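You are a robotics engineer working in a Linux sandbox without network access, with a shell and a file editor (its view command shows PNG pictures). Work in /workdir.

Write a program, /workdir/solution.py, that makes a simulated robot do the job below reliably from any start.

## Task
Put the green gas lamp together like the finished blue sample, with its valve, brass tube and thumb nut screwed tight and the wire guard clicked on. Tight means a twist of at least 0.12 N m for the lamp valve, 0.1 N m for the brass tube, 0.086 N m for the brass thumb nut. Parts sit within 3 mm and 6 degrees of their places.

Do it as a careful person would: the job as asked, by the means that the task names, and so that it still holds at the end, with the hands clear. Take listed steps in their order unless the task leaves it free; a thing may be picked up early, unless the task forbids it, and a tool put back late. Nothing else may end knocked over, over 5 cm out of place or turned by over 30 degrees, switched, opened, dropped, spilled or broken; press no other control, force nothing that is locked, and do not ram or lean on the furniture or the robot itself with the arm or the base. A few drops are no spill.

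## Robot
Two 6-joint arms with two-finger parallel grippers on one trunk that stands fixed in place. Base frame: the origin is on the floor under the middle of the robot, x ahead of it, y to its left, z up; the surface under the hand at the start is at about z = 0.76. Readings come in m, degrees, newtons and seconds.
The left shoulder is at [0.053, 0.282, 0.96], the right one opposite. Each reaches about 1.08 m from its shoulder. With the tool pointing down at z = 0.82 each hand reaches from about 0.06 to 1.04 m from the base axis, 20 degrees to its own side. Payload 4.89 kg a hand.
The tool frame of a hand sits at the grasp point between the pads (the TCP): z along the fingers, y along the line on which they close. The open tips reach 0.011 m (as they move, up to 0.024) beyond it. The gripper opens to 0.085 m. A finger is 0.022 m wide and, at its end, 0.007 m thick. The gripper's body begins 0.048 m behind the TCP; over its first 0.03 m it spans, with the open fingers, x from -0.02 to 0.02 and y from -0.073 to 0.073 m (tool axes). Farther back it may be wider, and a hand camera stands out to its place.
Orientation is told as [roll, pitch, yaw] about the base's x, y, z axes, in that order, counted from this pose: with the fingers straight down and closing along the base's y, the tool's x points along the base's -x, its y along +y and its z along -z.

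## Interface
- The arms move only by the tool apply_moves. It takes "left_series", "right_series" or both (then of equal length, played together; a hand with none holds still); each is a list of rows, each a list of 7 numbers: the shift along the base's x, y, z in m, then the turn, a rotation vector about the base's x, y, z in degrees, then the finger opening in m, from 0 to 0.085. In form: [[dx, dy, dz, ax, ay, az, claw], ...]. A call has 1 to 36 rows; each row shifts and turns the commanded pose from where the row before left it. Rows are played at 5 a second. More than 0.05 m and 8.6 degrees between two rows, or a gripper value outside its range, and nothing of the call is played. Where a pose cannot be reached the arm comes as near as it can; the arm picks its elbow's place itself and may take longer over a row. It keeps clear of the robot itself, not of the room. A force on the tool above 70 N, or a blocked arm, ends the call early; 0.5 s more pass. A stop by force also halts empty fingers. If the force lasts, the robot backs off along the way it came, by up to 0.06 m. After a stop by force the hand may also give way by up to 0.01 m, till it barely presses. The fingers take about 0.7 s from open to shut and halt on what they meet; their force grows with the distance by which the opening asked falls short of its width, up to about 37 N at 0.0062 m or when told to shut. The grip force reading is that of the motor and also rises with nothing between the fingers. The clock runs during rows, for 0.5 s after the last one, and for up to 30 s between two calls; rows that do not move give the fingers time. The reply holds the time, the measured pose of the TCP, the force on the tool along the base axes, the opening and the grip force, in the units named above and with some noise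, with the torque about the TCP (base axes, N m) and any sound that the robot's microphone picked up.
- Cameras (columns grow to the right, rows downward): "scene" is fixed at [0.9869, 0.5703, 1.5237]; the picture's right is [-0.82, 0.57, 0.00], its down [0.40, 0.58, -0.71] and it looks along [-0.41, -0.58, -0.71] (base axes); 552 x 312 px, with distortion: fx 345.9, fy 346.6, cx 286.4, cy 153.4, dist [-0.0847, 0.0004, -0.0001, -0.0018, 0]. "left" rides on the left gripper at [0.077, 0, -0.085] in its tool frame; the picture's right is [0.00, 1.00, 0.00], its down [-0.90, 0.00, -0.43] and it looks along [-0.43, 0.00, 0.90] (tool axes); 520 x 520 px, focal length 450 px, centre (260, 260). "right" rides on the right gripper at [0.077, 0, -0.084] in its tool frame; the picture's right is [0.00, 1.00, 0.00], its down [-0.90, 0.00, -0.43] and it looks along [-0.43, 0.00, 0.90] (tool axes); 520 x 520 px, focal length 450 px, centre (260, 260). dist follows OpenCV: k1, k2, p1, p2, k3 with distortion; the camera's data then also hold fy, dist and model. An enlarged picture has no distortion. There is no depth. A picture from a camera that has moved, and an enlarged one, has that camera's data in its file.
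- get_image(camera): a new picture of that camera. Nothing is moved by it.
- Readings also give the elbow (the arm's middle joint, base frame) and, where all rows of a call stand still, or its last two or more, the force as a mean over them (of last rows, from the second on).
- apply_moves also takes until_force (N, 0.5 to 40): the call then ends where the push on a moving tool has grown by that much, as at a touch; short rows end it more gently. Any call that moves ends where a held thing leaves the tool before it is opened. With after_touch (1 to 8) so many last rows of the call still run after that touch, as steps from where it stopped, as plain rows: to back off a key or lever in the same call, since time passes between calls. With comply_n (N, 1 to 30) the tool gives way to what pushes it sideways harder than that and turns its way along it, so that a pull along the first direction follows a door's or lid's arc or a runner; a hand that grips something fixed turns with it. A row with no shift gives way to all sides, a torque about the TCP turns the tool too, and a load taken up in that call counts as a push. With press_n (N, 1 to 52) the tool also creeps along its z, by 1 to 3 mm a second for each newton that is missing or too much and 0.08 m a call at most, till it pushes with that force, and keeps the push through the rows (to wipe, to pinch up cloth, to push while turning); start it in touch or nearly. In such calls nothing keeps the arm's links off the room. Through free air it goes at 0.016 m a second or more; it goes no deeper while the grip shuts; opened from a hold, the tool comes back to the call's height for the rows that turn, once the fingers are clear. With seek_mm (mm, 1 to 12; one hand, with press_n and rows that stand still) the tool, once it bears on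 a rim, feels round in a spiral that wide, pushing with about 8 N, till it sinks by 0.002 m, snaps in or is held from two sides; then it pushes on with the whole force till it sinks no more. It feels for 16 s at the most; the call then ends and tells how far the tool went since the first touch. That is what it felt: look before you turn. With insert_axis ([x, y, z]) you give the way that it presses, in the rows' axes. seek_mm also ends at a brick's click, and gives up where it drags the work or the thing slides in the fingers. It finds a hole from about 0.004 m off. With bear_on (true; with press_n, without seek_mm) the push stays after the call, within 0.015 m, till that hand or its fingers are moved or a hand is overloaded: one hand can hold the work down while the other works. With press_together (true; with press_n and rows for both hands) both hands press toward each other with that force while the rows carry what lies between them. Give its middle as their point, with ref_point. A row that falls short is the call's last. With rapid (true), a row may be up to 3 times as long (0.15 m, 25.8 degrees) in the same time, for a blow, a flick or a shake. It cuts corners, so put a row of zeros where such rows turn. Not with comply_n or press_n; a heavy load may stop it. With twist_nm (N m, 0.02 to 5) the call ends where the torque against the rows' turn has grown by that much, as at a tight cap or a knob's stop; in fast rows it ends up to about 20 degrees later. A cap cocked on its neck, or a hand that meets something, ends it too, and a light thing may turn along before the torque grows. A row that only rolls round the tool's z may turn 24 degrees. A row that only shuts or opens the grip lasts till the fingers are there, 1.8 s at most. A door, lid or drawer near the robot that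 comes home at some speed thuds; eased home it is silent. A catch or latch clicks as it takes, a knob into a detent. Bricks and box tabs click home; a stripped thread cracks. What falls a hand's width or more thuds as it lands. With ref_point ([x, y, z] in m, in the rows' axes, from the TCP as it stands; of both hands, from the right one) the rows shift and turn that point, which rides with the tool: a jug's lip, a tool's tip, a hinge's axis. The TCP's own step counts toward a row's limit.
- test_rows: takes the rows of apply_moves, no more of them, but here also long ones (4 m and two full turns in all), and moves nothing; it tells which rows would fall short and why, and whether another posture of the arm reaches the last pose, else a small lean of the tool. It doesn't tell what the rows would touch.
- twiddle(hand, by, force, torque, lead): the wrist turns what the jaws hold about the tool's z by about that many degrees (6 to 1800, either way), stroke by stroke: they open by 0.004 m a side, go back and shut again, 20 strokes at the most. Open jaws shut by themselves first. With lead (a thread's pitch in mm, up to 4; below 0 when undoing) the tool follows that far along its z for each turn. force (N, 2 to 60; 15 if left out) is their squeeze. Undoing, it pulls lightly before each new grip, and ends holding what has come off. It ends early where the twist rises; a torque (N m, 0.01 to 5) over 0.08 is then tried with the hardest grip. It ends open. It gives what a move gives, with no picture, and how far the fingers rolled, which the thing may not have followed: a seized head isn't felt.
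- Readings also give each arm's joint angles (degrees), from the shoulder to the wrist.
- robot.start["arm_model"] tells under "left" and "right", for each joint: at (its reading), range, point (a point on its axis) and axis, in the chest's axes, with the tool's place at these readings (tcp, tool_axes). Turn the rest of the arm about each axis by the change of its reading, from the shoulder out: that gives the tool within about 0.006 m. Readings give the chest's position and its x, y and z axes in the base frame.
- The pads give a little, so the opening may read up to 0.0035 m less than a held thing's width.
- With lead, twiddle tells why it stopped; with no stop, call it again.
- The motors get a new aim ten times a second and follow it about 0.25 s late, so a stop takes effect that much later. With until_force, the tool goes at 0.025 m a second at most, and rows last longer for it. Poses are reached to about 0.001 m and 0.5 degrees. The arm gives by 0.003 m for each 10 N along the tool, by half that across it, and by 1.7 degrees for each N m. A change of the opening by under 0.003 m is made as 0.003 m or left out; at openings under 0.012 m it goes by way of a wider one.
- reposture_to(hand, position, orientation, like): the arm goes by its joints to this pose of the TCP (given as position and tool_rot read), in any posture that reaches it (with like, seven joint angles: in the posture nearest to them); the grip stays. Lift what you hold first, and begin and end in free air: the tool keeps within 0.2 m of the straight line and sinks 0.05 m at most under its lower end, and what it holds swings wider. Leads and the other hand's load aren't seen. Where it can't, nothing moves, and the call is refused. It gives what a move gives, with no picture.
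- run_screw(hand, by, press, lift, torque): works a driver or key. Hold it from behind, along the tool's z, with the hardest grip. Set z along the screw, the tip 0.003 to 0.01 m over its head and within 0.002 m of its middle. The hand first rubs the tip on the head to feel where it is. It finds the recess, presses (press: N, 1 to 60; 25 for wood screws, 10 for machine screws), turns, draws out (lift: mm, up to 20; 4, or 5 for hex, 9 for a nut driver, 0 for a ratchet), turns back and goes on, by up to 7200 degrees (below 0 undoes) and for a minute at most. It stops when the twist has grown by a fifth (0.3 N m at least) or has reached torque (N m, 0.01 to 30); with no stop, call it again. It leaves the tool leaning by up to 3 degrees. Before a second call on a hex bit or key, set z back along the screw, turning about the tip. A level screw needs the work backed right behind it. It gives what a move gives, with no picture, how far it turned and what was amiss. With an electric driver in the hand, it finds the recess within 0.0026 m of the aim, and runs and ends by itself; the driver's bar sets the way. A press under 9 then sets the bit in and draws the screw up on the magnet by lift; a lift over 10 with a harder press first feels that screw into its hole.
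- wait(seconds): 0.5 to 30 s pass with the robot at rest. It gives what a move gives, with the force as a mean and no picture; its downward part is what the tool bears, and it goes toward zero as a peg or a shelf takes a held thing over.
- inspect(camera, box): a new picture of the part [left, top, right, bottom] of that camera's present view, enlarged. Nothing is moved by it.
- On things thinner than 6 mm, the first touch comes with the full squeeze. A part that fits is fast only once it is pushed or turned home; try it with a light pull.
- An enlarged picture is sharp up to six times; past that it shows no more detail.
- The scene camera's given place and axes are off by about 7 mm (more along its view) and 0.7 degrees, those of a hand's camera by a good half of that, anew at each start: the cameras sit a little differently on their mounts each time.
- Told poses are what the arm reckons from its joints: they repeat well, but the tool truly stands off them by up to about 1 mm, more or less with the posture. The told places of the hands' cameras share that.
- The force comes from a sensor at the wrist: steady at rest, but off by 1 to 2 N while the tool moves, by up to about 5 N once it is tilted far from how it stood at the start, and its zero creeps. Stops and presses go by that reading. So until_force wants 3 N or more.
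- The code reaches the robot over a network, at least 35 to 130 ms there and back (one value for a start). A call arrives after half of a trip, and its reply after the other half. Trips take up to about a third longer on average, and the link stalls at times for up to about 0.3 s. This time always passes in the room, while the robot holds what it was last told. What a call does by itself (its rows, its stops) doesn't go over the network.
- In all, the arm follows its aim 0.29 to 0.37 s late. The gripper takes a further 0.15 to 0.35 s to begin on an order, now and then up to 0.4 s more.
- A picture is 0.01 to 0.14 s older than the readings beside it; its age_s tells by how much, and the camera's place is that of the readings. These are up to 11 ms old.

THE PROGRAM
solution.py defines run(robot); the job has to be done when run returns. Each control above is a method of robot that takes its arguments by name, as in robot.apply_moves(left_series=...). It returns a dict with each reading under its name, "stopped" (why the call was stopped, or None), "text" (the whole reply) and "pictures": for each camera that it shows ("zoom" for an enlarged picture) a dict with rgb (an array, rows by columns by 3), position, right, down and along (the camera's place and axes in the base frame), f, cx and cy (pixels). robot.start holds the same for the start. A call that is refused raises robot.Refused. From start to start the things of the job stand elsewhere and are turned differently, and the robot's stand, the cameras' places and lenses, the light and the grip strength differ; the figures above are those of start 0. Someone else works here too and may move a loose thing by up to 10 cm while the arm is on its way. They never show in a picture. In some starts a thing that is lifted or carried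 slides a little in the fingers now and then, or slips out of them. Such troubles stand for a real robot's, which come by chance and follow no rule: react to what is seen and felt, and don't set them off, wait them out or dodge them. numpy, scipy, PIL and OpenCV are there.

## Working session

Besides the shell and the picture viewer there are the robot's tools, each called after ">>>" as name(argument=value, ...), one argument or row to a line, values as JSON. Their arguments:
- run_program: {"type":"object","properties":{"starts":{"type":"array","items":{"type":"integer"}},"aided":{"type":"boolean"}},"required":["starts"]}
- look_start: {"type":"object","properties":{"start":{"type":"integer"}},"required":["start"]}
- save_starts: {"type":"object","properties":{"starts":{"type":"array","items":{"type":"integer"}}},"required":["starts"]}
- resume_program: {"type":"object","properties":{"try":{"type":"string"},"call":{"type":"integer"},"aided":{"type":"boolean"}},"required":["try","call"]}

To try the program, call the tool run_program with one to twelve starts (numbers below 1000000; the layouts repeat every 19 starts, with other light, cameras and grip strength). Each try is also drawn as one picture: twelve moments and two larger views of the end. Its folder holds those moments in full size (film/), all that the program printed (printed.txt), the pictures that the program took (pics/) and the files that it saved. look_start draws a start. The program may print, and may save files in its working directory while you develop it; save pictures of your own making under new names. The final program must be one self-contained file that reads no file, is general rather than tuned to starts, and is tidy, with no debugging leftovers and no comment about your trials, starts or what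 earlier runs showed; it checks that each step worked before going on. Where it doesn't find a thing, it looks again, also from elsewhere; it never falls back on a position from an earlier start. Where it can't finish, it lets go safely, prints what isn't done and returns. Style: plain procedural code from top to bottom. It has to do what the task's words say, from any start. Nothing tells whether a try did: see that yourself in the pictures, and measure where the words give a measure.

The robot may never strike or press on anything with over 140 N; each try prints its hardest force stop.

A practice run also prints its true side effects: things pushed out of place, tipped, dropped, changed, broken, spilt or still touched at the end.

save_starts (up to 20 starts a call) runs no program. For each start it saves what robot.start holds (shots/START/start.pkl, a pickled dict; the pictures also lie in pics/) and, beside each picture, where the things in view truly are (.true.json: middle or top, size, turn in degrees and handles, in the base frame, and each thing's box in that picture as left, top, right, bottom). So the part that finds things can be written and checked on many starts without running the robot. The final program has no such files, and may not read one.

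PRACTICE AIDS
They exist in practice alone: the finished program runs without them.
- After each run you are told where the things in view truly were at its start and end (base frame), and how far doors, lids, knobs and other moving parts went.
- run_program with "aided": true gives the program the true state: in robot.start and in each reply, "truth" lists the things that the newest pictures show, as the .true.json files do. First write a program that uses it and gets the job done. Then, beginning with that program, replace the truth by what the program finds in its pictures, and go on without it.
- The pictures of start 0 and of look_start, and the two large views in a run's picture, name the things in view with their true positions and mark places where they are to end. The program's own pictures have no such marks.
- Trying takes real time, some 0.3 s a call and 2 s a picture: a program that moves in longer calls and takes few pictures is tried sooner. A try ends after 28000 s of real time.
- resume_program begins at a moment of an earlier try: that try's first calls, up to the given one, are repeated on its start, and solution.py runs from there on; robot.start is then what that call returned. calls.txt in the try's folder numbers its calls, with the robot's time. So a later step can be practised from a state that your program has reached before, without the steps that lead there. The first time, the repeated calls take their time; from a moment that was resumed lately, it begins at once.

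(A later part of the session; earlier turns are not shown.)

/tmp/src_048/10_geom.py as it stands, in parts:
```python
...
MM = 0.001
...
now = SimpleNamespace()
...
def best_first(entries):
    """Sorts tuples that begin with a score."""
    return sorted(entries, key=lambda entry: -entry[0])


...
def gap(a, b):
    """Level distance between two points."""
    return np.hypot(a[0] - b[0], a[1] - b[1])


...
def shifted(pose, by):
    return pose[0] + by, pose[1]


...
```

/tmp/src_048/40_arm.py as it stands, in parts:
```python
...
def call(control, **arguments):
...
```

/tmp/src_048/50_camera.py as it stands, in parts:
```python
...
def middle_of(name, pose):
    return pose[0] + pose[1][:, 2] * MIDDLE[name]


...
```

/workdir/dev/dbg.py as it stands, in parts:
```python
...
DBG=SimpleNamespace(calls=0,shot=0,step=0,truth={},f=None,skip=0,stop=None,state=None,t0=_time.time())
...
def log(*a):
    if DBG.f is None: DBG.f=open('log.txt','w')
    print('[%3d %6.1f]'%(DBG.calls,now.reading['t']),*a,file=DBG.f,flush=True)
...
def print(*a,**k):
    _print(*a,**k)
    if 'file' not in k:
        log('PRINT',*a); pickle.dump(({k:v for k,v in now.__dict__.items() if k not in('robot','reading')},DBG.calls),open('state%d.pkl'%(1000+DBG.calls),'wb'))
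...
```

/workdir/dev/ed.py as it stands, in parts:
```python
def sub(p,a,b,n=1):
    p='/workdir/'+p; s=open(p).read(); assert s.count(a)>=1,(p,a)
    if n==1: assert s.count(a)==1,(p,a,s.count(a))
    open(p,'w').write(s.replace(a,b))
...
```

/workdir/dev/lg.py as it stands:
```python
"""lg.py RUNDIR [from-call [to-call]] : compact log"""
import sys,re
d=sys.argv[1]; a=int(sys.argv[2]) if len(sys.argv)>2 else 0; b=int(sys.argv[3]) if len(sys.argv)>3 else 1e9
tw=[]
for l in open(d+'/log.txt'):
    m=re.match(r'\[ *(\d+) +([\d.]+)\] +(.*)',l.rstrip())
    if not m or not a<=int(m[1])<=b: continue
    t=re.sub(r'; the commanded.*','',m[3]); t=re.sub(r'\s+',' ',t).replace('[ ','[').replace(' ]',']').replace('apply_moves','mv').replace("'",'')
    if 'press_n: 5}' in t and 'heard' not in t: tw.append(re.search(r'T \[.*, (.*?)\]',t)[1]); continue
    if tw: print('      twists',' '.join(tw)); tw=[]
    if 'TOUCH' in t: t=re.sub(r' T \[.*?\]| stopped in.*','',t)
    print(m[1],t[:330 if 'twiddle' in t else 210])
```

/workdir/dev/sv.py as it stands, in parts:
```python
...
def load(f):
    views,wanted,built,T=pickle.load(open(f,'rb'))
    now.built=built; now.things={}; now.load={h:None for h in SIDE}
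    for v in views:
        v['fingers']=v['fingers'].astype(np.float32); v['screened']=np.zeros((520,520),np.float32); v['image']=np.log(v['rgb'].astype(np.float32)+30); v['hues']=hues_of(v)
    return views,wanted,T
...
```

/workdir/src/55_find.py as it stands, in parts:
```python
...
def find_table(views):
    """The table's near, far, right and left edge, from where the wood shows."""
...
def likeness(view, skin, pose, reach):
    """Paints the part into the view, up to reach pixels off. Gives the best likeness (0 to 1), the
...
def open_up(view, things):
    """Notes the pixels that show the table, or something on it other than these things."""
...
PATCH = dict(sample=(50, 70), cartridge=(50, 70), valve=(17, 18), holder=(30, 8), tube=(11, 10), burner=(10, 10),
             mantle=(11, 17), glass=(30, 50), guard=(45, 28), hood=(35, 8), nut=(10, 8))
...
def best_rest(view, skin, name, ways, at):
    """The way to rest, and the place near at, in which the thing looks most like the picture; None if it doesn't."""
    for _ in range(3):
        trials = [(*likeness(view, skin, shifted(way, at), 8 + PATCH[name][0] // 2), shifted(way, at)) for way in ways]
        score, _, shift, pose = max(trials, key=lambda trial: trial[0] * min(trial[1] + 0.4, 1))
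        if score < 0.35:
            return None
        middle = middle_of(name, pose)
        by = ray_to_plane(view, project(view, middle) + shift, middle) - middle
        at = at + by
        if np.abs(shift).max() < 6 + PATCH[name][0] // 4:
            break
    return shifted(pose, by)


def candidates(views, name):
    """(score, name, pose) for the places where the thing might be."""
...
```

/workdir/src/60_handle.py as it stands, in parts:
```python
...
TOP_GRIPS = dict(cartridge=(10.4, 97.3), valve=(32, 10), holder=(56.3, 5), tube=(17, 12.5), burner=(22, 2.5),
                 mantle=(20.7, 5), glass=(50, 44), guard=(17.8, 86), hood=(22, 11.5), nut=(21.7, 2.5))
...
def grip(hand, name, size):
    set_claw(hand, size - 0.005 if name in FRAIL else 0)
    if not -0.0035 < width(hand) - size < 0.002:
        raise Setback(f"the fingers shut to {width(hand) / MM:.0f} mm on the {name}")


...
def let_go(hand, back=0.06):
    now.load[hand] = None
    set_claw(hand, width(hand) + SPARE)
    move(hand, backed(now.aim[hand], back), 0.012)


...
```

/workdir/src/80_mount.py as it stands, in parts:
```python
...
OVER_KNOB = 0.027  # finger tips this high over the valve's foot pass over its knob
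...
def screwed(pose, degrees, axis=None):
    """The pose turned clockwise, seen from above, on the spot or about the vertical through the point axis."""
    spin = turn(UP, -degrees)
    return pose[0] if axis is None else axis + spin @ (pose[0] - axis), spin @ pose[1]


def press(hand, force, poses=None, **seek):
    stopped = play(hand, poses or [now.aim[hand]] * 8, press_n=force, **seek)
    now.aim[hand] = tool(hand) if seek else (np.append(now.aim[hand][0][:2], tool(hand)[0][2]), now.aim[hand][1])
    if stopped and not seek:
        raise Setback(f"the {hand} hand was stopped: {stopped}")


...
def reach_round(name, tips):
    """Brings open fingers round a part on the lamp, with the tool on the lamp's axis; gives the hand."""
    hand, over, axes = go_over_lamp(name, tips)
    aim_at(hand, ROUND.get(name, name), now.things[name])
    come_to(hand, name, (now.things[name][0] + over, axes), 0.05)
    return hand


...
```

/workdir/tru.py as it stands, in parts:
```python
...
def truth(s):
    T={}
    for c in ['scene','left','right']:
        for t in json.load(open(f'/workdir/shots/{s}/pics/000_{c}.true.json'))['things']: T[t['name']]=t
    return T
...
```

View /workdir/pics/m.png

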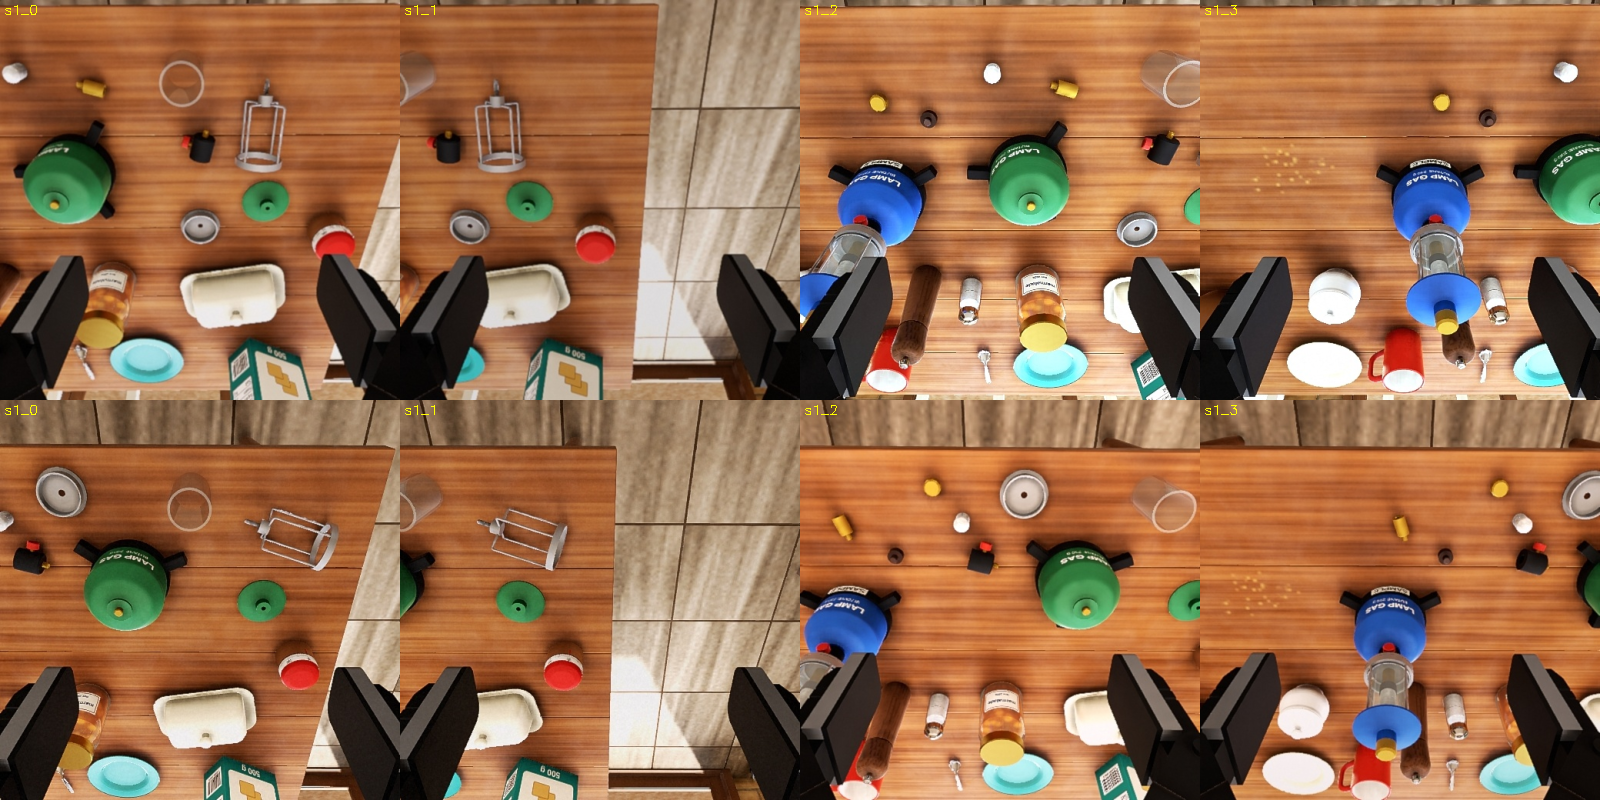

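```bash
cd /workdir && cat > /tmp/e5.py <<'E'
from ed import *
sub('src/55_find.py','''    for _ in range(3):
        trials = [(*likeness(view, skin, shifted(way, at), 8 + PATCH[name][0] // 2), shifted(way, at)) for way in ways]
''','''    reach = 55 if name == "guard" else 8 + PATCH[name][0] // 2
    for _ in range(3):
        trials = [(*likeness(view, skin, shifted(way, at), reach), shifted(way, at)) for way in ways]
''')
E
PYTHONPATH=dev python3 /tmp/e5.py; cat > dev/guard_test.py <<'E'
import sys; sys.argv,args=sys.argv[:1],sys.argv[1:]
src=open('/workdir/dev/sv.py').read().split("if __name__")[0]; exec(src); cv2.setNumThreads(1)
for run in args:
    views,wanted,T=load(run+'/survey1.pkl'); now.table=find_table(views)
    st=pickle.load(open(run+'/state02.pkl','rb'))[0]; things={n:p for n,p in st['things'].items() if n not in('burner','guard','glass')}
    for v in views: open_up(v,things)
    t0=time.time(); c=best_first(candidates(views,'guard')); t=T['guard']
    print(run[5:],'%.0fs'%(time.time()-t0),' '.join('%.2f:%d'%(e[0],gap(middle_of('guard',e[2]),t['centre'])*1000) for e in c[:3]),flush=True)
E
export OMP_NUM_THREADS=1 OPENBLAS_NUM_THREADS=1; (python3 dev/guard_test.py runs/048_start* runs/034_start{38,39,41,44,46} > /tmp/g1) & python3 dev/guard_test.py runs/038_start* runs/034_start{47,50,52,55,56} > /tmp/g2; wait; cat /tmp/g1 /tmp/g2 | paste - -
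```

```text
048_start69 10s 0.87:2 0.50:137 0.50:454	048_start70 10s 0.87:1 0.86:3 0.51:614
048_start71 10s 0.86:4 0.85:5 0.49:28	048_start72 11s 0.88:4 0.88:4 0.49:28
048_start73 6s 0.86:4 0.47:30 0.43:113	048_start74 10s 0.88:1 0.45:334 0.45:33
048_start75 10s 0.85:8 0.56:4 0.49:72	048_start76 11s 0.88:5 0.82:3 0.54:361
048_start77 5s 0.90:9 0.90:10 0.90:10	048_start78 9s 0.88:3 0.55:34 0.49:100
048_start79 7s 0.88:2 0.51:505 0.51:127	048_start80 10s 0.89:6 0.89:6 0.88:6
034_start38 10s 0.88:4 0.86:2 0.54:398	034_start39 6s 0.91:5 0.90:5 0.90:5
034_start41 7s 0.88:0 0.50:503 0.49:127	034_start44 8s 0.87:4 0.51:531 0.45:30
034_start46 6s 0.90:2 0.52:132 0.48:153	038_start57 11s 0.89:6 0.86:3 0.56:395
038_start58 7s 0.91:6 0.90:7 0.46:127	038_start59 11s 0.87:6 0.47:578 0.46:469
038_start60 8s 0.87:3 0.50:520 0.48:133	038_start61 11s 0.88:3 0.88:3 0.88:3
038_start62 10s 0.80:7 0.50:18 0.49:369	038_start63 6s 0.90:1 0.54:530 0.44:24
038_start64 9s 0.87:1 0.87:1 0.53:495	038_start65 11s 0.91:8 0.51:136 0.51:137
038_start66 11s 0.88:5 0.78:3 0.78:3	038_start67 10s 0.81:1 0.80:2 0.51:174
038_start68 7s 0.87:6 0.87:6 0.41:29	034_start47 13s 0.85:7 0.82:10 0.47:325
034_start50 11s 0.90:7 0.88:5 0.51:452	034_start52 10s 0.89:8 0.89:8 0.49:33
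034_start55 11s 0.88:1 0.88:1 0.50:493	034_start56 13s 0.85:2 0.57:29 0.53:5
```

```bash
cd /workdir; for s in 71 77 78; do echo "== $s"; python3 dev/lg.py runs/048_start$s | grep -B4 -A3 "PRINT Setback" | cut -c1-260; done
```

```text
== 71
10 table [0.585 1.155 -0.65 0.445] sample [838 -244] | cartridge [671 19] | hood [837 153] err 5 | valve [825 -58] L err 6 | holder [903 42] err 3 | mantle [816 38] err 4 | tube [686 -223] L err 8 | nut [655 -287]
10 STEP 2 calibrate (right,) real 140
14 mv r {until_force: 3.5} [0.7405, -0.0793, 0.815] yaw -0.2 F [1.0, -0.1, 0.5] w 0.0203
14 feel True left [0.5 0.7 50.7]
14 PRINT Setback: the fingers met something on their way to the table.
14 empty_hands
25 table [0.59 1.155 -0.65 0.445] sample [839 -244] | cartridge [682 -35] | hood [837 152] err 5 | valve [825 -58] L err 6 | holder [902 43] err 4 | mantle [817 38] err 4 | tube [686 -222] L err 7 | nut [655 -287]
30 mv r {until_force: 3.5} [0.74, -0.1397, 0.7841] yaw 0.0 F [0.2, 0.2, 0.5] w 0.0203
== 77
165 o038 check_hold valve True m [0.88 0.88 0.88 0.9 0.88] moved [-0.1 -0.3 0.] rot [0. 0.3 0.2] held [0.6 21.2 10.1] fit [0.7959 -0.3898 0.8111] true [0.802, -0.411, 0.81] tilt 90
167 mv r {until_force: 4} [0.7958, -0.4111, 0.7854] yaw -1.3 F [-0.8, 0.3, -0.1] w 0.0429
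167 feel True left [0.2 0.13 12.07]
170 o039 shows_at valve False [0.7992 -0.3899 0.7759] d [3.6 0.1 -0.] [0. 3. 0.] m 0.40 0.74 0.44 0.46 cpu 0.3 true [0.805, -0.411, 0.774] tilt 90
170 PRINT Setback: the valve hasnt stayed where it was put.
170 empty_hands
182 table [0.635 1.155 -0.67 0.445] sample [895 -241] | cartridge [728 -49] | hood [774 88] err 0 | valve [799 -410] L err 7 | holder [950 221] err 1 | mantle [706 -350] err 1 | nut [870 144] err 1 | tube [691 160]
182 put_on valve
--
251 pick left holder [0.95 0.221 0.76] tilt 0 head -0 lean 10
256 o051 measure holder [0.9504 0.2217 0.7597] d [0.6 0.9 -0.4] [-0. 0. -0.] m 0.86 0.15 0.17 0.10 0.18 0.29 cpu 0.3 true [0.95, 0.222, 0.767] tilt 0
258 feel False left [0.54 -0.15 0.38]
259 o052 shows_at holder False [0.9486 0.2237 0.7581] d [-1.8 2. -1.9] [0. -0. 0.] m 0.02 0.03 0.03 0.03 cpu 0.2 true [0.911, 0.303, 0.767] tilt 0
259 PRINT Setback: the holder isnt between the fingers.
259 empty_hands
271 table [0.635 1.155 -0.665 0.445] sample [895 -241] | cartridge [730 -50] | valve [730 -50] err 7 | hood [774 88] err 0 | holder [911 302] err 1 | mantle [706 -350] err 1 | nut [869 144] err 1 | tube [690 161] e
271 put_on holder
== 78
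213 pick right tube [0.746 -0.29 0.769] tilt 90 head -161 lean 40
218 o044 measure tube [0.7456 -0.2902 0.769] d [-0.2 -0. 0.5] [-0. 0. -0.] m 0.86 0.87 0.86 0.85 0.42 0.30 0.61 0.36 cpu 1.3 true [0.73, -0.296, 0.768] tilt 90
220 feel False left [0.19 -0.22 0.27]
221 o045 shows_at tube False [0.7473 -0.2926 0.7711] d [1.7 -2.3 2.6] [-0. 0. -0.] m 0.01 0.03 0.03 0.06 cpu 0.2 true [0.8, -0.327, 0.769] tilt 90
221 PRINT Setback: the tube isnt between the fingers.
221 empty_hands
233 table [0.635 1.155 -0.665 0.395] sample [895 -290] | cartridge [762 1] | valve [762 1] err 8 | holder [762 1] err 1 | hood [867 151] err 1 | mantle [944 -142] err 0 | nut [675 -108] err 0 | tube [801 -327] L er
233 put_on tube
```

```bash
cd /workdir && python3 dev/build.py resume runs/048_start69 21
```

```text
resume at call 329
2034 lines
```

>>> resume_program(
  try="runs/048_start69",
  call=329,
  aided=true,
)

```text
start 69: the program ran to its end; ended at 1321 s after 168 calls; force stops 0; side effects: none; picture: runs/053_start69/film.png
truly, at the start (base frame, m): green gas cartridge middle [0.715, -0.04, 0.811], turned 84.0 degrees; glass holder middle [0.662, 0.252, 0.767], turned 45.0 degrees; clay burner middle [0.653, -0.378, 0.77], turned 53.0 degrees; gas mantle middle [0.829, -0.048, 0.776], turned -119.0 degrees; lamp glass middle [0.84, 0.123, 0.799], turned 19.0 degrees; green lamp hood middle [0.672, 0.136, 0.771], turned -77.0 degrees; lamp valve middle [0.721, -0.3, 0.774], turned 145.0 degrees; brass tube middle [0.656, -0.191, 0.768], turned 126.0 degrees; wire guard middle [0.805, 0.263, 0.786], turned 60.0 degrees; brass thumb nut middle [0.721, -0.191, 0.766], turned -53.0 degrees; dial middle [0.92, 0.32, 0.808], turned to 0.0 degrees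 (shut 0.0, open 355.0); kitchen timer middle [0.92, 0.32, 0.777], turned -110.0 degrees; finished blue gas lamp middle [0.86, -0.29, 0.887], turned -90.0 degrees
truly, at the end (base frame, m): green gas cartridge middle [0.714, -0.041, 0.811], turned 84.0 degrees; glass holder middle [0.729, -0.041, 0.898], turned 20.0 degrees; clay burner middle [0.729, -0.042, 0.93], turned 102.0 degrees; gas mantle middle [0.729, -0.042, 0.946], turned 23.0 degrees; lamp glass middle [0.729, -0.041, 0.932], turned 77.0 degrees; green lamp hood middle [0.729, -0.041, 0.991], turned -16.0 degrees; lamp valve middle [0.73, -0.036, 0.878], turned 169.0 degrees; brass tube middle [0.729, -0.042, 0.911], turned -12.0 degrees; wire guard middle [0.729, -0.041, 0.95], turned 146.0 degrees; brass thumb nut middle [0.729, -0.041, 1.008], turned -178.0 degrees
truly, parts that move: dial turns from 0 (shut) to 355 (open) degrees: 0 at the start, 0 to 0 on the way, 0 at the end
The lamp is put together.
```

```bash
cd /workdir; python3 dev/lg.py runs/053_start69 | sed -n '/STEP 24/,$p' | cut -c1-250 | head -60
```

```text
461 STEP 24 straighten_mantle () real 533
465 lean_of_mantle [0.1736 0.9848 0.] cpu 10 [0. 0.24] 0 0 14 14 8 7 11 27 0 52 0 29 28 11 0 12 10 0 0 11 11 10 0 17 21 0 22 24 11 10 11 12 12 24 11 12 true [0.73, -0.033, 0.95] 36
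465 rock_lamp [0.1736 0.9848 0.] 2 cartridge 84.0 valve 170.0 holder 20.0 tube -11.0 burner 91.0 mantle 9.0 glass 80.0 guard 147.0 hood -16.0 nut -166.0
467 o024 measure nut [0.7291 -0.0415 1.0018] d [-0. 0.2 0.1] [0. 0. 0.] m 0.83 0.21 0.25 cpu 0.3 true [0.729, -0.042, 1.008] tilt 0
469 feel False left [0.04 -0.52 0.21]
474 rock_lamp -> cartridge 84.0 valve 169.0 holder 20.0 tube -11.0 burner 102.0 mantle 23.0 glass 77.0 guard 146.0 hood -16.0 nut -166.0
474 tighten nut cartridge 84.0 valve 169.0 holder 20.0 tube -11.0 burner 102.0 mantle 23.0 glass 77.0 guard 146.0 hood -16.0 nut -166.0
476 o025 measure nut [0.729 -0.0413 1.0019] d [-0.1 0.2 0.2] [0. 0. 0.] m 0.82 0.22 0.26 cpu 0.4 true [0.729, -0.041, 1.008] tilt 0
478 feel False left [-0.06 -0.03 0.31]
483 mv r {twist_nm: 0.06} [0.7291, -0.0414, 1.029] yaw 177.0 F [-0.5, 0.3, -0.9] T [-0.08, -0.05, -0.05] w 0.0216 stopped in row 3 (right hand): the torque grew by the amount asked
      twists 0.11 0.15
486 mv r {press_n: 1} [0.7291, -0.0414, 1.029] yaw 167.5 F [-0.7, 1.5, 1.6] T [-0.25, -0.16, 0.09] w 0.0216
486 turn_tight -> 0.145 zero 0.005 proud 0.0
489 o026 shows_at nut True [0.7293 -0.0414 1.0018] d [0.2 -0.1 0.1] [-0. -1. 0.] m 0.91 0.91 0.65 0.32 cpu 0.4 true [0.729, -0.041, 1.008] tilt 0
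489 tighten -> cartridge 84.0 valve 169.0 holder 20.0 tube -12.0 burner 102.0 mantle 23.0 glass 77.0 guard 146.0 hood -16.0 nut -178.0
493 lean_of_mantle None cpu 10 [0.52 0.45] 0 21 13 26 11 11 10 21 12 22 11 0 0 14 12 23 21 10 10 0 25 24 12 16 7 0 24 12 10 12 11 0 10 0 10 18 true [0.729, -0.042, 0.946] 0
493 empty_hands
495 PRINT The lamp is put together.
496 FINAL holder [0 0 0] t0 | burner [0 -1 32] t0 | mantle [0 -1 48] t0 | glass [0 0 34] t0 | hood [0 0 93] t0 | valve [1 5 -20] t0 | tube [0 -1 13] t0 | guard [0 0 52] t0 | nut [0 0 110] t0
496 END real 641
```

```bash
cd /workdir; cat > exp/undo.py <<'E'

_tighten2=tighten
def tighten(name):
    _tighten2(name)
    size, tips = TOP_GRIPS[name][0] * MM, OVER_KNOB if name == "valve" else TOP_GRIPS[name][1] * MM
    hand=reach_round(name,tips); z=call('wait',seconds=1)[hand+'_torque'][2]; grip(hand,name,size); out=[]
    def yaws():
        now.robot.get_image(camera=hand); return '/'.join('%d'%DBG.truth[n]['yaw'] for n in ('cartridge','valve','tube','nut') if n in now.built)
    y0=yaws()
    for k in range(9):
        press(hand,3,[screwed(now.aim[hand],-3)]*5); out.append('%.2f'%(z-now.reading[hand+'_torque'][2]))
    log('UNDO',name,' '.join(out),'yaws',y0,yaws()); press(hand,1,[now.aim[hand]]*4); let_go(hand,0.05)
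    _tighten2(name)
E
python3 dev/build.py dbg extra=exp/undo.py
```

```text
2046 lines
```

>>> run_program(
  starts=[81,82,83,84,85,86,87,88],
  aided=true,
)

```text
start 81: the program ran to its end; ended at 1495 s after 600 calls; force stops 0; side effects: none; picture: runs/054_start81/film.png
truly, at the start (base frame, m): green gas cartridge middle [0.755, -0.02, 0.811], turned -90.0 degrees; glass holder middle [0.647, 0.115, 0.767], turned -92.0 degrees; clay burner middle [0.628, -0.325, 0.77], turned 167.0 degrees; gas mantle middle [0.627, -0.092, 0.776], turned 33.0 degrees; lamp glass middle [0.719, 0.254, 0.799], turned 81.0 degrees; green lamp hood middle [0.75, 0.149, 0.771], turned 1.0 degrees; lamp valve middle [0.631, 0.023, 0.774], turned 64.0 degrees; brass tube middle [0.757, -0.164, 0.768], turned 51.0 degrees; wire guard middle [0.873, 0.192, 0.786], turned 67.0 degrees; brass thumb nut middle [0.718, -0.24, 0.766], turned -71.0 degrees; finished blue gas lamp middle [0.86, -0.29, 0.887], turned -90.0 degrees
truly, at the end (base frame, m): green gas cartridge middle [0.754, -0.02, 0.811], turned -90.0 degrees; glass holder middle [0.74, -0.02, 0.898], turned -107.0 degrees; clay burner middle [0.74, -0.021, 0.93], turned -179.0 degrees; gas mantle middle [0.739, -0.021, 0.946], turned 33.0 degrees; lamp glass middle [0.74, -0.021, 0.932], turned 126.0 degrees; green lamp hood middle [0.74, -0.02, 0.991], turned 68.0 degrees; lamp valve middle [0.737, -0.026, 0.878], turned -25.0 degrees; brass tube middle [0.739, -0.02, 0.911], turned -2.0 degrees; wire guard middle [0.74, -0.02, 0.95], turned 115.0 degrees; brass thumb nut middle [0.74, -0.02, 1.008], turned -114.0 degrees
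truly, parts that move: dial turns from 0 (shut) to 355 (open) degrees: 0 at the start, 0 to 0 on the way, 0 at the end
Setback: the valve hasn't stayed where it was put.
The lamp is put together.

start 82: the program ran to its end; ended at 1468 s after 605 calls; force stops 0; side effects: none; picture: runs/054_start82/film.png
truly, at the start (base frame, m): green gas cartridge middle [0.868, -0.043, 0.811], turned -18.0 degrees; glass holder middle [0.689, 0.109, 0.767], turned 41.0 degrees; clay burner middle [0.806, -0.249, 0.77], turned 43.0 degrees; gas mantle middle [0.679, -0.04, 0.776], turned 135.0 degrees; lamp glass middle [0.676, 0.235, 0.799], turned 170.0 degrees; green lamp hood middle [0.914, 0.131, 0.771], turned -174.0 degrees; lamp valve middle [0.773, -0.187, 0.774], turned -63.0 degrees; brass tube middle [0.871, -0.187, 0.768], turned -48.0 degrees; wire guard middle [0.781, 0.266, 0.786], turned 138.0 degrees; brass thumb nut middle [0.7, -0.138, 0.766], turned 179.0 degrees
truly, at the end (base frame, m): green gas cartridge middle [0.756, -0.005, 0.811], turned -19.0 degrees; glass holder middle [0.751, -0.019, 0.898], turned 80.0 degrees; clay burner middle [0.751, -0.02, 0.93], turned 74.0 degrees; gas mantle middle [0.751, -0.02, 0.946], turned 116.0 degrees; lamp glass middle [0.752, -0.019, 0.932], turned -135.0 degrees; green lamp hood middle [0.751, -0.02, 0.991], turned -103.0 degrees; brass tube middle [0.751, -0.019, 0.911], turned 54.0 degrees; wire guard middle [0.751, -0.019, 0.95], turned 115.0 degrees; brass thumb nut middle [0.751, -0.019, 1.008], turned 133.0 degrees
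truly, parts that move: dial turns from 0 (shut) to 355 (open) degrees: 0 at the start, 0 to 0 on the way, 0 at the end
Setback: the tube hasn't stayed where it was put.
The lamp is put together.

start 83: the program ran to its end; ended at 1516 s after 615 calls; force stops 0; side effects: none; picture: runs/054_start83/film.png
truly, at the start (base frame, m): green gas cartridge middle [0.835, -0.058, 0.811], turned -108.0 degrees; glass holder middle [0.676, 0.138, 0.767], turned -83.0 degrees; clay burner middle [0.752, -0.278, 0.77], turned 150.0 degrees; gas mantle middle [0.627, -0.355, 0.776], turned -125.0 degrees; lamp glass middle [0.665, 0.274, 0.799], turned 54.0 degrees; green lamp hood middle [0.831, 0.124, 0.771], turned 89.0 degrees; lamp valve middle [0.654, 0.03, 0.774], turned 64.0 degrees; brass tube middle [0.668, -0.079, 0.768], turned -5.0 degrees; wire guard middle [0.778, 0.273, 0.786], turned -118.0 degrees; brass thumb nut middle [0.647, -0.13, 0.766], turned -69.0 degrees
truly, at the end (base frame, m): green gas cartridge middle [0.776, -0.002, 0.811], turned -101.0 degrees; glass holder middle [0.76, 0.0, 0.898], turned -151.0 degrees; clay burner middle [0.762, 0.0, 0.93], turned 119.0 degrees; gas mantle middle [0.762, 0.0, 0.946], turned -164.0 degrees; lamp glass middle [0.761, 0.0, 0.932], turned 124.0 degrees; green lamp hood middle [0.762, 0.0, 0.991], turned 172.0 degrees; lamp valve middle [0.767, 0.004, 0.878], turned 120.0 degrees; brass tube middle [0.761, 0.0, 0.911], turned -19.0 degrees; wire guard middle [0.761, 0.0, 0.95], turned -111.0 degrees; brass thumb nut middle [0.761, 0.0, 1.008], turned -105.0 degrees
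truly, parts that move: dial turns from 0 (shut) to 355 (open) degrees: 0 at the start, 0 to 0 on the way, 0 at the end
Setback: the nipple doesn't show where it was.
The lamp is put together.

start 84: the program ran to its end; ended at 1446 s after 587 calls; force stops 0; side effects: none; picture: runs/054_start84/film.png
truly, at the start (base frame, m): green gas cartridge middle [0.81, -0.06, 0.811], turned 46.0 degrees; glass holder middle [0.698, 0.185, 0.767], turned 85.0 degrees; clay burner middle [0.65, -0.137, 0.77], turned -29.0 degrees; gas mantle middle [0.81, -0.22, 0.776], turned 69.0 degrees; lamp glass middle [0.819, 0.098, 0.799], turned 156.0 degrees; green lamp hood middle [0.957, 0.124, 0.771], turned 165.0 degrees; lamp valve middle [0.749, -0.238, 0.774], turned -47.0 degrees; brass tube middle [0.758, -0.329, 0.768], turned -78.0 degrees; wire guard middle [0.787, 0.219, 0.786], turned 88.0 degrees; brass thumb nut middle [0.712, -0.363, 0.766], turned 28.0 degrees
truly, at the end (base frame, m): green gas cartridge middle [0.739, -0.009, 0.811], turned 45.0 degrees; glass holder middle [0.75, -0.02, 0.898], turned 121.0 degrees; clay burner middle [0.749, -0.02, 0.93], turned -25.0 degrees; gas mantle middle [0.749, -0.02, 0.946], turned 89.0 degrees; lamp glass middle [0.751, -0.021, 0.932], turned 4.0 degrees; green lamp hood middle [0.75, -0.02, 0.991], turned -123.0 degrees; brass tube middle [0.75, -0.02, 0.911], turned -89.0 degrees; wire guard middle [0.75, -0.02, 0.95], turned -120.0 degrees; brass thumb nut middle [0.75, -0.02, 1.008], turned 2.0 degrees
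truly, parts that move: dial turns from 0 (shut) to 355 (open) degrees: 0 at the start, 0 to 0 on the way, 0 at the end
Setback: the glass doesn't show where it was.
The lamp is put together.

start 85: the program ran to its end; ended at 1490 s after 613 calls; force stops 0; side effects: none; picture: runs/054_start85/film.png
truly, at the start (base frame, m): green gas cartridge middle [0.868, 0.035, 0.811], turned 175.0 degrees; glass holder middle [0.782, 0.327, 0.767], turned -62.0 degrees; clay burner middle [0.864, -0.116, 0.77], turned 103.0 degrees; gas mantle middle [0.644, -0.178, 0.776], turned -162.0 degrees; lamp glass middle [0.68, 0.278, 0.799], turned 16.0 degrees; green lamp hood middle [0.847, 0.212, 0.771], turned -73.0 degrees; lamp valve middle [0.715, -0.258, 0.774], turned 136.0 degrees; brass tube middle [0.739, -0.156, 0.768], turned -117.0 degrees; wire guard middle [0.701, -0.052, 0.786], turned -134.0 degrees; brass thumb nut middle [0.686, -0.331, 0.766], turned -178.0 degrees; finished blue gas lamp middle [0.86, -0.24, 0.887], turned -90.0 degrees; dial middle [0.92, 0.37, 0.808], turned to 0.0 degrees (shut 0.0, open 355.0)
truly, at the end (base frame, m): green gas cartridge middle [0.744, 0.002, 0.811], turned 90.0 degrees; glass holder middle [0.759, 0.002, 0.898], turned -89.0 degrees; clay burner middle [0.759, 0.002, 0.93], turned 70.0 degrees; gas mantle middle [0.759, 0.003, 0.946], turned 130.0 degrees; lamp glass middle [0.76, 0.002, 0.932], turned 71.0 degrees; green lamp hood middle [0.759, 0.002, 0.991], turned -12.0 degrees; brass tube middle [0.759, 0.002, 0.911], turned -77.0 degrees; wire guard middle [0.759, 0.002, 0.95], turned 101.0 degrees; brass thumb nut middle [0.759, 0.002, 1.008], turned 160.0 degrees
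truly, parts that move: dial turns from 0 (shut) to 355 (open) degrees: 0 at the start, 0 to 0 on the way, 0 at the end
The lamp is put together.

start 86: the program ran to its end; ended at 1381 s after 569 calls; force stops 0; side effects: none; picture: runs/054_start86/film.png
truly, at the start (base frame, m): green gas cartridge middle [0.785, -0.061, 0.811], turned 89.0 degrees; glass holder middle [0.611, 0.279, 0.767], turned 51.0 degrees; clay burner middle [0.694, -0.315, 0.77], turned -66.0 degrees; gas mantle middle [0.685, -0.197, 0.776], turned 121.0 degrees; lamp glass middle [0.827, 0.143, 0.799], turned -86.0 degrees; green lamp hood middle [0.799, 0.25, 0.771], turned 24.0 degrees; lamp valve middle [0.625, -0.065, 0.774], turned -142.0 degrees; brass tube middle [0.791, -0.177, 0.768], turned 89.0 degrees; wire guard middle [0.661, 0.109, 0.786], turned -104.0 degrees; brass thumb nut middle [0.719, -0.245, 0.766], turned 3.0 degrees; dial middle [0.92, 0.32, 0.808], turned to 0.0 degrees (shut 0.0, open 355.0); kitchen timer middle [0.92, 0.32, 0.777], turned -110.0 degrees
truly, at the end (base frame, m): green gas cartridge middle [0.736, -0.02, 0.811], turned 87.0 degrees; glass holder middle [0.751, -0.022, 0.898], turned 83.0 degrees; clay burner middle [0.751, -0.021, 0.93], turned -52.0 degrees; gas mantle middle [0.75, -0.022, 0.946], turned 150.0 degrees; lamp glass middle [0.751, -0.022, 0.932], turned -8.0 degrees; green lamp hood middle [0.751, -0.022, 0.991], turned 86.0 degrees; lamp valve middle [0.748, -0.027, 0.878], turned -27.0 degrees; brass tube middle [0.751, -0.021, 0.911], turned -20.0 degrees; wire guard middle [0.751, -0.022, 0.95], turned 108.0 degrees; brass thumb nut middle [0.751, -0.022, 1.008], turned -38.0 degrees
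truly, parts that move: dial turns from 0 (shut) to 355 (open) degrees: 0 at the start, 0 to 0 on the way, 0 at the end
The lamp is put together.

start 87: the program ran to its end; ended at 1784 s after 668 calls; force stops 0; side effects: none; picture: runs/054_start87/film.png
truly, at the start (base frame, m): green gas cartridge middle [0.728, 0.03, 0.811], turned -1.0 degrees; glass holder middle [0.893, -0.027, 0.767], turned -27.0 degrees; clay burner middle [0.694, -0.226, 0.77], turned -53.0 degrees; gas mantle middle [0.741, -0.225, 0.776], turned 84.0 degrees; lamp glass middle [0.701, 0.309, 0.799], turned -167.0 degrees; green lamp hood middle [0.877, 0.137, 0.771], turned 40.0 degrees; lamp valve middle [0.776, -0.308, 0.774], turned 46.0 degrees; brass tube middle [0.694, -0.109, 0.768], turned -164.0 degrees; wire guard middle [0.833, 0.307, 0.786], turned -91.0 degrees; brass thumb nut middle [0.789, -0.215, 0.766], turned -135.0 degrees; dial middle [0.97, 0.37, 0.808], turned to 0.0 degrees (shut 0.0, open 355.0); finished blue gas lamp middle [0.91, -0.24, 0.887], turned -90.0 degrees; kitchen timer middle [0.97, 0.37, 0.777], turned -110.0 degrees
truly, at the end (base frame, m): green gas cartridge middle [0.729, 0.029, 0.811], turned -6.0 degrees; glass holder middle [0.728, 0.014, 0.898], turned -45.0 degrees; clay burner middle [0.728, 0.014, 0.93], turned -27.0 degrees; gas mantle middle [0.728, 0.014, 0.946], turned 99.0 degrees; lamp glass middle [0.729, 0.014, 0.932], turned -141.0 degrees; green lamp hood middle [0.728, 0.014, 0.991], turned 92.0 degrees; lamp valve middle [0.73, 0.02, 0.878], turned 158.0 degrees; brass tube middle [0.728, 0.014, 0.911], turned -15.0 degrees; wire guard middle [0.728, 0.014, 0.95], turned -141.0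 degrees; brass thumb nut middle [0.728, 0.014, 1.008], turned -163.0 degrees
truly, parts that move: dial turns from 0 (shut) to 355 (open) degrees: 0 at the start, 0 to 0 on the way, 0 at the end
Setback: the valve has slipped out of the fingers.
Setback: the valve doesn't show where it was.
Setback: the valve doesn't show where it was.
Setback: the valve sits askew in the fingers.
The lamp is put together.

start 88: the program ran to its end; ended at 1651 s after 701 calls; force stops 0; side effects: none; picture: runs/054_start88/film.png
truly, at the start (base frame, m): green gas cartridge middle [0.715, -0.04, 0.811], turned 84.0 degrees; glass holder middle [0.662, 0.252, 0.767], turned 45.0 degrees; clay burner middle [0.654, -0.377, 0.77], turned 53.0 degrees; gas mantle middle [0.829, -0.048, 0.776], turned -119.0 degrees; lamp glass middle [0.84, 0.123, 0.799], turned 19.0 degrees; green lamp hood middle [0.672, 0.136, 0.771], turned -77.0 degrees; lamp valve middle [0.721, -0.299, 0.774], turned 145.0 degrees; brass tube middle [0.656, -0.191, 0.768], turned 126.0 degrees; wire guard middle [0.804, 0.263, 0.786], turned 60.0 degrees; brass thumb nut middle [0.721, -0.191, 0.766], turned -53.0 degrees; finished blue gas lamp middle [0.86, -0.29, 0.887], turned -90.0 degrees; dial middle [0.92, 0.32, 0.808], turned to 0.0 degrees (shut 0.0, open 355.0)
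truly, at the end (base frame, m): glass holder middle [0.73, -0.043, 0.898], turned -113.0 degrees; clay burner middle [0.731, -0.042, 0.93], turned 80.0 degrees; gas mantle middle [0.731, -0.042, 0.946], turned 87.0 degrees; lamp glass middle [0.73, -0.042, 0.932], turned 72.0 degrees; green lamp hood middle [0.731, -0.043, 0.991], turned -26.0 degrees; brass tube middle [0.73, -0.042, 0.911], turned -26.0 degrees; wire guard middle [0.731, -0.042, 0.95], turned 109.0 degrees
truly, parts that move: dial turns from 0 (shut) to 355 (open) degrees: 0 at the start, 0 to 0 on the way, 0 at the end
The lamp is put together.
```

```bash
cd /workdir; for r in runs/054_start*; do echo $r; grep "UNDO\|turn_tight ->" $r/log.txt | sed 's/^\[[^]]*\] *//; s/turn_tight -> \([-0-9.]*\).*/tt \1/' | tr '\n' '|' | sed 's/|tt/ tt/g; s/UNDO/\n   UNDO/g'; echo; done; grep -h FINAL runs/054_start*/log.txt | grep -o "t[0-9][0-9]*" | sort | uniq -c
```

```text
runs/054_start81
tt 0.045 tt 0.187|
   UNDO valve 0.14 0.13 0.08 0.08 0.04 0.03 0.00 0.02 0.00 yaws -90/-15 -90/11 tt 0.195 tt 0.145|
   UNDO tube 0.08 0.05 0.02 0.02 0.03 0.01 0.02 0.03 0.03 yaws -90/-17/7 -90/-17/34 tt 0.165 tt 0.012 tt 0.158|
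   UNDO nut 0.11 0.08 0.05 0.01 0.01 0.00 0.01 0.01 0.01 yaws -90/-23/0/-110 -90/-23/0/-83 tt 0.155|
runs/054_start82
tt 0.018 tt 0.198|
   UNDO valve 0.19 0.17 0.15 0.11 0.11 0.07 0.05 0.00 0.02 yaws -19/-22 -19/5 tt 0.215 tt 0.145|
   UNDO tube 0.09 0.09 0.04 0.01 0.01 -0.01 0.01 0.01 0.01 yaws -19/-21/59 -19/-21/83 tt 0.160 tt 0.178|
   UNDO nut 0.10 0.10 0.11 0.10 0.06 0.02 0.00 0.01 0.00 yaws -19/-24/56/135 -19/-24/56/154 tt 0.155|
runs/054_start83
tt 0.043 tt 0.182|
   UNDO valve 0.16 0.16 0.14 0.12 0.08 0.06 0.05 0.03 0.03 yaws -100/119 -100/146 tt 0.220 tt 0.147|
   UNDO tube 0.07 0.10 0.08 0.01 0.01 -0.02 0.02 0.02 0.02 yaws -100/115/-25 -100/111/25 tt 0.155 tt 0.172|
   UNDO nut 0.16 0.15 0.13 0.11 0.11 0.11 0.06 0.07 0.05 yaws -101/111/-29/-116 -101/136/-4/-89 tt 0.160|
runs/054_start84
tt 0.222|
   UNDO valve 0.19 0.17 0.13 0.11 0.10 0.03 0.03 0.04 0.03 yaws 46/-33 46/-6 tt 0.195 tt 0.150|
   UNDO tube 0.09 0.06 0.02 0.02 0.02 0.02 0.02 0.02 0.02 yaws 46/-33/-79 46/-33/-53 tt 0.185 tt 0.010 tt 0.152|
   UNDO nut 0.10 0.07 0.03 0.02 0.02 0.01 0.02 0.01 0.01 yaws 45/-41/-89/2 45/-41/-89/29 tt 0.180|
runs/054_start85
tt 0.037 tt 0.200|
   UNDO valve 0.20 0.18 0.14 0.14 0.11 0.07 0.05 0.02 0.03 yaws 90/-118 90/-91 tt 0.220 tt 0.048 tt 0.157|
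   UNDO tube 0.13 0.11 0.06 0.03 0.01 0.03 0.03 0.03 0.02 yaws 90/-120/-74 90/-120/-49 tt 0.145 tt 0.175|
   UNDO nut 0.11 0.07 0.02 0.05 0.01 0.03 0.02 0.00 -0.01 yaws 90/-123/-76/161 90/-122/-75/-173 tt 0.180|
runs/054_start86
tt 0.192|
   UNDO valve 0.18 0.17 0.13 0.10 0.08 0.05 0.04 0.03 0.00 yaws 87/-19 87/8 tt 0.220 tt 0.143|
   UNDO tube 0.06 0.05 0.00 0.02 0.01 -0.01 0.01 0.00 0.00 yaws 87/-24/-16 87/-24/11 tt 0.160 tt 0.157|
   UNDO nut 0.05 0.01 0.02 0.03 0.02 0.02 0.03 0.04 0.03 yaws 87/-25/-16/-39 87/-25/-11/-12 tt 0.210|
runs/054_start87
tt 0.037 tt 0.212|
   UNDO valve 0.16 0.15 0.13 0.10 0.08 0.05 0.02 0.03 0.03 yaws -1/167 -1/-166 tt 0.205 tt 0.152|
   UNDO tube 0.13 0.08 0.04 0.03 0.02 0.03 0.03 0.03 0.03 yaws -6/162/-10 -6/162/15 tt 0.165 tt 0.013 tt 0.162|
   UNDO nut 0.12 0.08 0.05 0.04 0.03 0.03 0.03 0.04 0.04 yaws -6/160/-12/-160 -6/160/-12/-133 tt 0.155|
runs/054_start88
tt 0.040 tt 0.200|
   UNDO valve 0.19 0.16 0.13 0.11 0.09 0.05 0.01 0.01 0.00 yaws -35/49 -35/75 tt 0.180 tt 0.037 tt 0.037 tt 0.028 tt 0.188|
   UNDO tube 0.11 0.07 0.02 0.02 -0.03 0.01 0.03 0.02 0.03 yaws -36/44/-18 -36/44/9 tt 0.180 tt 0.040 tt 0.170|
   UNDO nut 0.15 0.10 0.12 0.08 0.07 0.05 0.02 -0.01 0.01 yaws -36/44/-18/179 -36/49/-12/-155 tt 0.155 tt 0.155|
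   UNDO nut 0.06 0.08 0.08 0.07 0.05 0.06 0.02 0.01 0.01 yaws -36/44/-25/171 -36/68/1/-162 tt 0.180|
     72 t0
```

```bash
cd /workdir; python3 dev/lg.py runs/054_start88 | sed -n '/STEP 23/,$p' | sed -n '/turn_tight -> 0.170/,$p' | grep -v "feel\|measure\|shows_at" | sed 's/{press_n: 3}//' | cut -c1-200 | head -60
```

```text
583 turn_tight -> 0.170 zero 0.010 proud 0.0
586 tighten -> cartridge -36.0 valve 44.0 holder -103.0 tube -18.0 burner 85.0 mantle 101.0 glass 83.0 guard 119.0 hood -17.0 nut 179.0
591 wait -0.03 -0.01
594 mv r  [0.7306, -0.0421, 1.0283] yaw -17.4 F [-0.5, -0.2, 3.6] T [-0.03, -0.02, -0.16] w 0.0216
595 mv r  [0.7306, -0.0421, 1.0283] yaw -14.3 F [-0.2, 0.0, 1.2] T [0.03, -0.04, -0.11] w 0.0216
596 mv r  [0.7306, -0.0421, 1.0283] yaw -11.4 F [-0.3, 0.2, 3.4] T [-0.04, -0.01, -0.13] w 0.0216
597 mv r  [0.7306, -0.0421, 1.0283] yaw -8.5 F [-0.1, 0.1, 3.4] T [-0.01, -0.03, -0.09] w 0.0216
598 mv r  [0.7306, -0.0421, 1.0283] yaw -5.4 F [-0.1, 0.1, 3.5] T [0.01, 0.0, -0.08] w 0.0216
599 mv r  [0.7306, -0.0421, 1.0283] yaw -2.3 F [-0.1, 0.2, 3.3] T [-0.04, -0.02, -0.06] w 0.0216
600 mv r  [0.7306, -0.0421, 1.0283] yaw 0.5 F [-0.1, 0.5, 3.4] T [-0.08, -0.01, -0.03] w 0.0216
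601 mv r  [0.7306, -0.0421, 1.0284] yaw 3.6 F [-0.1, -0.2, 3.2] T [-0.01, -0.03, 0.0] w 0.0216
602 mv r  [0.7306, -0.0421, 1.0284] yaw 6.7 F [0.0, 0.2, 3.1] T [0.0, -0.01, -0.02] w 0.0216
603 UNDO nut 0.15 0.10 0.12 0.08 0.07 0.05 0.02 -0.01 0.01 yaws -36/44/-18/179 -36/49/-12/-155
604 mv r {press_n: 1} [0.7306, -0.0421, 1.0284] yaw 6.7 F [-0.2, 0.3, 0.7] T [0.0, -0.03, 0.0] w 0.0216
606 tighten nut cartridge -36.0 valve 49.0 holder -98.0 tube -12.0 burner 91.0 mantle 107.0 glass 89.0 guard 124.0 hood -11.0 nut -155.0
615 mv r {twist_nm: 0.06} [0.7309, -0.0421, 1.0285] yaw 173.0 F [-0.2, -0.3, 0.2] T [0.05, 0.01, -0.06] w 0.0216 stopped in row 4 (right hand): the torque grew by the amount asked
      twists 0.07 0.12 0.16
619 mv r {press_n: 1} [0.7308, -0.0421, 1.0285] yaw 158.3 F [0.1, -0.1, 0.2] T [0.02, 0.0, 0.11] w 0.0216
619 turn_tight -> 0.155 zero 0.005 proud 0.0
622 tighten -> cartridge -36.0 valve 47.0 holder -100.0 tube -15.0 burner 89.0 mantle 104.0 glass 86.0 guard 122.0 hood -13.0 nut -176.0
622 STEP 24 straighten_mantle () real 1892
626 lean_of_mantle [0.5 0.866 0.] cpu 9 [0.16 0.] 12 11 14 8 25 28 23 34 17 0 23 0 0 12 14 16 19 0 25 0 21 22 0 7 18 10 0 11 16 11 12 0 14 11 0 15 true [0.736, -0.035, 0.95] 34
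626 rock_lamp [0.5 0.866 0.] 2 cartridge -36.0 valve 47.0 holder -100.0 tube -15.0 burner 89.0 mantle 104.0 glass 86.0 guard 122.0 hood -13.0 nut -176.0
635 rock_lamp -> cartridge -36.0 valve 47.0 holder -100.0 tube -15.0 burner 92.0 mantle 99.0 glass 85.0 guard 122.0 hood -14.0 nut -176.0
635 tighten nut cartridge -36.0 valve 47.0 holder -100.0 tube -15.0 burner 92.0 mantle 99.0 glass 85.0 guard 122.0 hood -14.0 nut -176.0
644 mv r {twist_nm: 0.06} [0.7307, -0.0421, 1.0281] yaw 179.1 F [-0.6, 0.7, 0.6] T [-0.07, -0.06, -0.1] w 0.022 stopped in row 2 (right hand): the torque grew by the amount asked
      twists 0.09 0.06 0.1 0.08 0.15
650 mv r {press_n: 1} [0.7306, -0.0422, 1.0277] yaw 154.6 F [0.2, 0.5, 0.7] T [-0.11, -0.01, 0.06] w 0.0216
650 turn_tight -> 0.155 zero -0.005 proud 0.0
653 tighten -> cartridge -36.0 valve 44.0 holder -111.0 tube -25.0 burner 82.0 mantle 89.0 glass 74.0 guard 111.0 hood -25.0 nut 171.0
658 wait -0.02 -0.02
661 mv r  [0.7303, -0.0421, 1.0286] yaw -17.1 F [0.0, 1.1, 3.2] T [-0.06, -0.02, -0.08] w 0.0216
662 mv r  [0.7303, -0.0421, 1.0286] yaw -13.9 F [-0.1, 1.0, 3.5] T [-0.11, -0.04, -0.1] w 0.0216
663 mv r  [0.7303, -0.042, 1.0286] yaw -10.9 F [-0.3, 0.2, 3.8] T [0.0, -0.05, -0.1] w 0.0216
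664 mv r  [0.7303, -0.042, 1.0286] yaw -8.1 F [-0.6, 0.0, 3.6] T [0.01, -0.09, -0.09] w 0.0216
665 mv r  [0.7303, -0.042, 1.0286] yaw -5.1 F [-0.1, 0.5, 3.0] T [-0.06, -0.03, -0.07] w 0.0216
666 mv r  [0.7303, -0.042, 1.0286] yaw -2.0 F [-0.1, 0.4, 3.0] T [-0.04, -0.05, -0.08] w 0.0216
667 mv r  [0.7303, -0.042, 1.0286] yaw 1.1 F [0.3, 0.5, 3.4] T [-0.06, 0.04, -0.04] w 0.0216
668 mv r  [0.7303, -0.042, 1.0287] yaw 4.3 F [0.3, 0.4, 3.2] T [-0.06, 0.01, -0.03] w 0.0216
669 mv r  [0.7303, -0.042, 1.0287] yaw 7.0 F [0.1, 0.4, 3.3] T [-0.07, -0.01, -0.03] w 0.0216
670 UNDO nut 0.06 0.08 0.08 0.07 0.05 0.06 0.02 0.01 0.01 yaws -36/44/-25/171 -36/68/1/-162
671 mv r {press_n: 1} [0.7303, -0.042, 1.0287] yaw 7.0 F [0.4, 0.3, 0.5] T [-0.06, -0.01, 0.01] w 0.0216
673 tighten nut cartridge -36.0 valve 68.0 holder -85.0 tube 1.0 burner 107.0 mantle 114.0 glass 100.0 guard 137.0 hood 2.0 nut -162.0
682 mv r {twist_nm: 0.06} [0.731, -0.0421, 1.0276] yaw 179.1 F [0.2, 0.3, 0.7] T [0.0, -0.11, -0.06] w 0.0216 stopped in row 2 (right hand): the torque grew by the amount asked
      twists 0.06 0.08 0.11 0.1 0.11 0.12 0.12 0.18
691 mv r {press_n: 1} [0.731, -0.0424, 1.0272] yaw 139.7 F [-0.1, 0.3, 0.4] T [-0.03, -0.09, 0.08] w 0.0216
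691 turn_tight -> 0.180 zero 0.000 proud 0.0
694 tighten -> cartridge -36.0 valve 44.0 holder -113.0 tube -26.0 burner 80.0 mantle 87.0 glass 72.0 guard 109.0 hood -26.0 nut 165.0
698 lean_of_mantle None cpu 10 [0.59 0.48] 12 18 0 23 11 9 22 9 24 27 11 11 12 21 25 11 25 0 24 13 28 26 0 0 20 0 26 27 22 21 7 19 11 23 21 14 true [0.731, -0.042, 0.946] 0
698 empty_hands
700 PRINT The lamp is put together.
701 FINAL holder [0 0 0] t0 | burner [1 1 32] t0 | mantle [1 1 48] t0 | glass [0 1 34] t0 | hood [1 0 93] t0 | valve(old) [5 -4 -20] t0 | tube [0 1 13] t0 | guard [1 1 52] t0 | nut [1 1 110] t0
701 END real 2164
```

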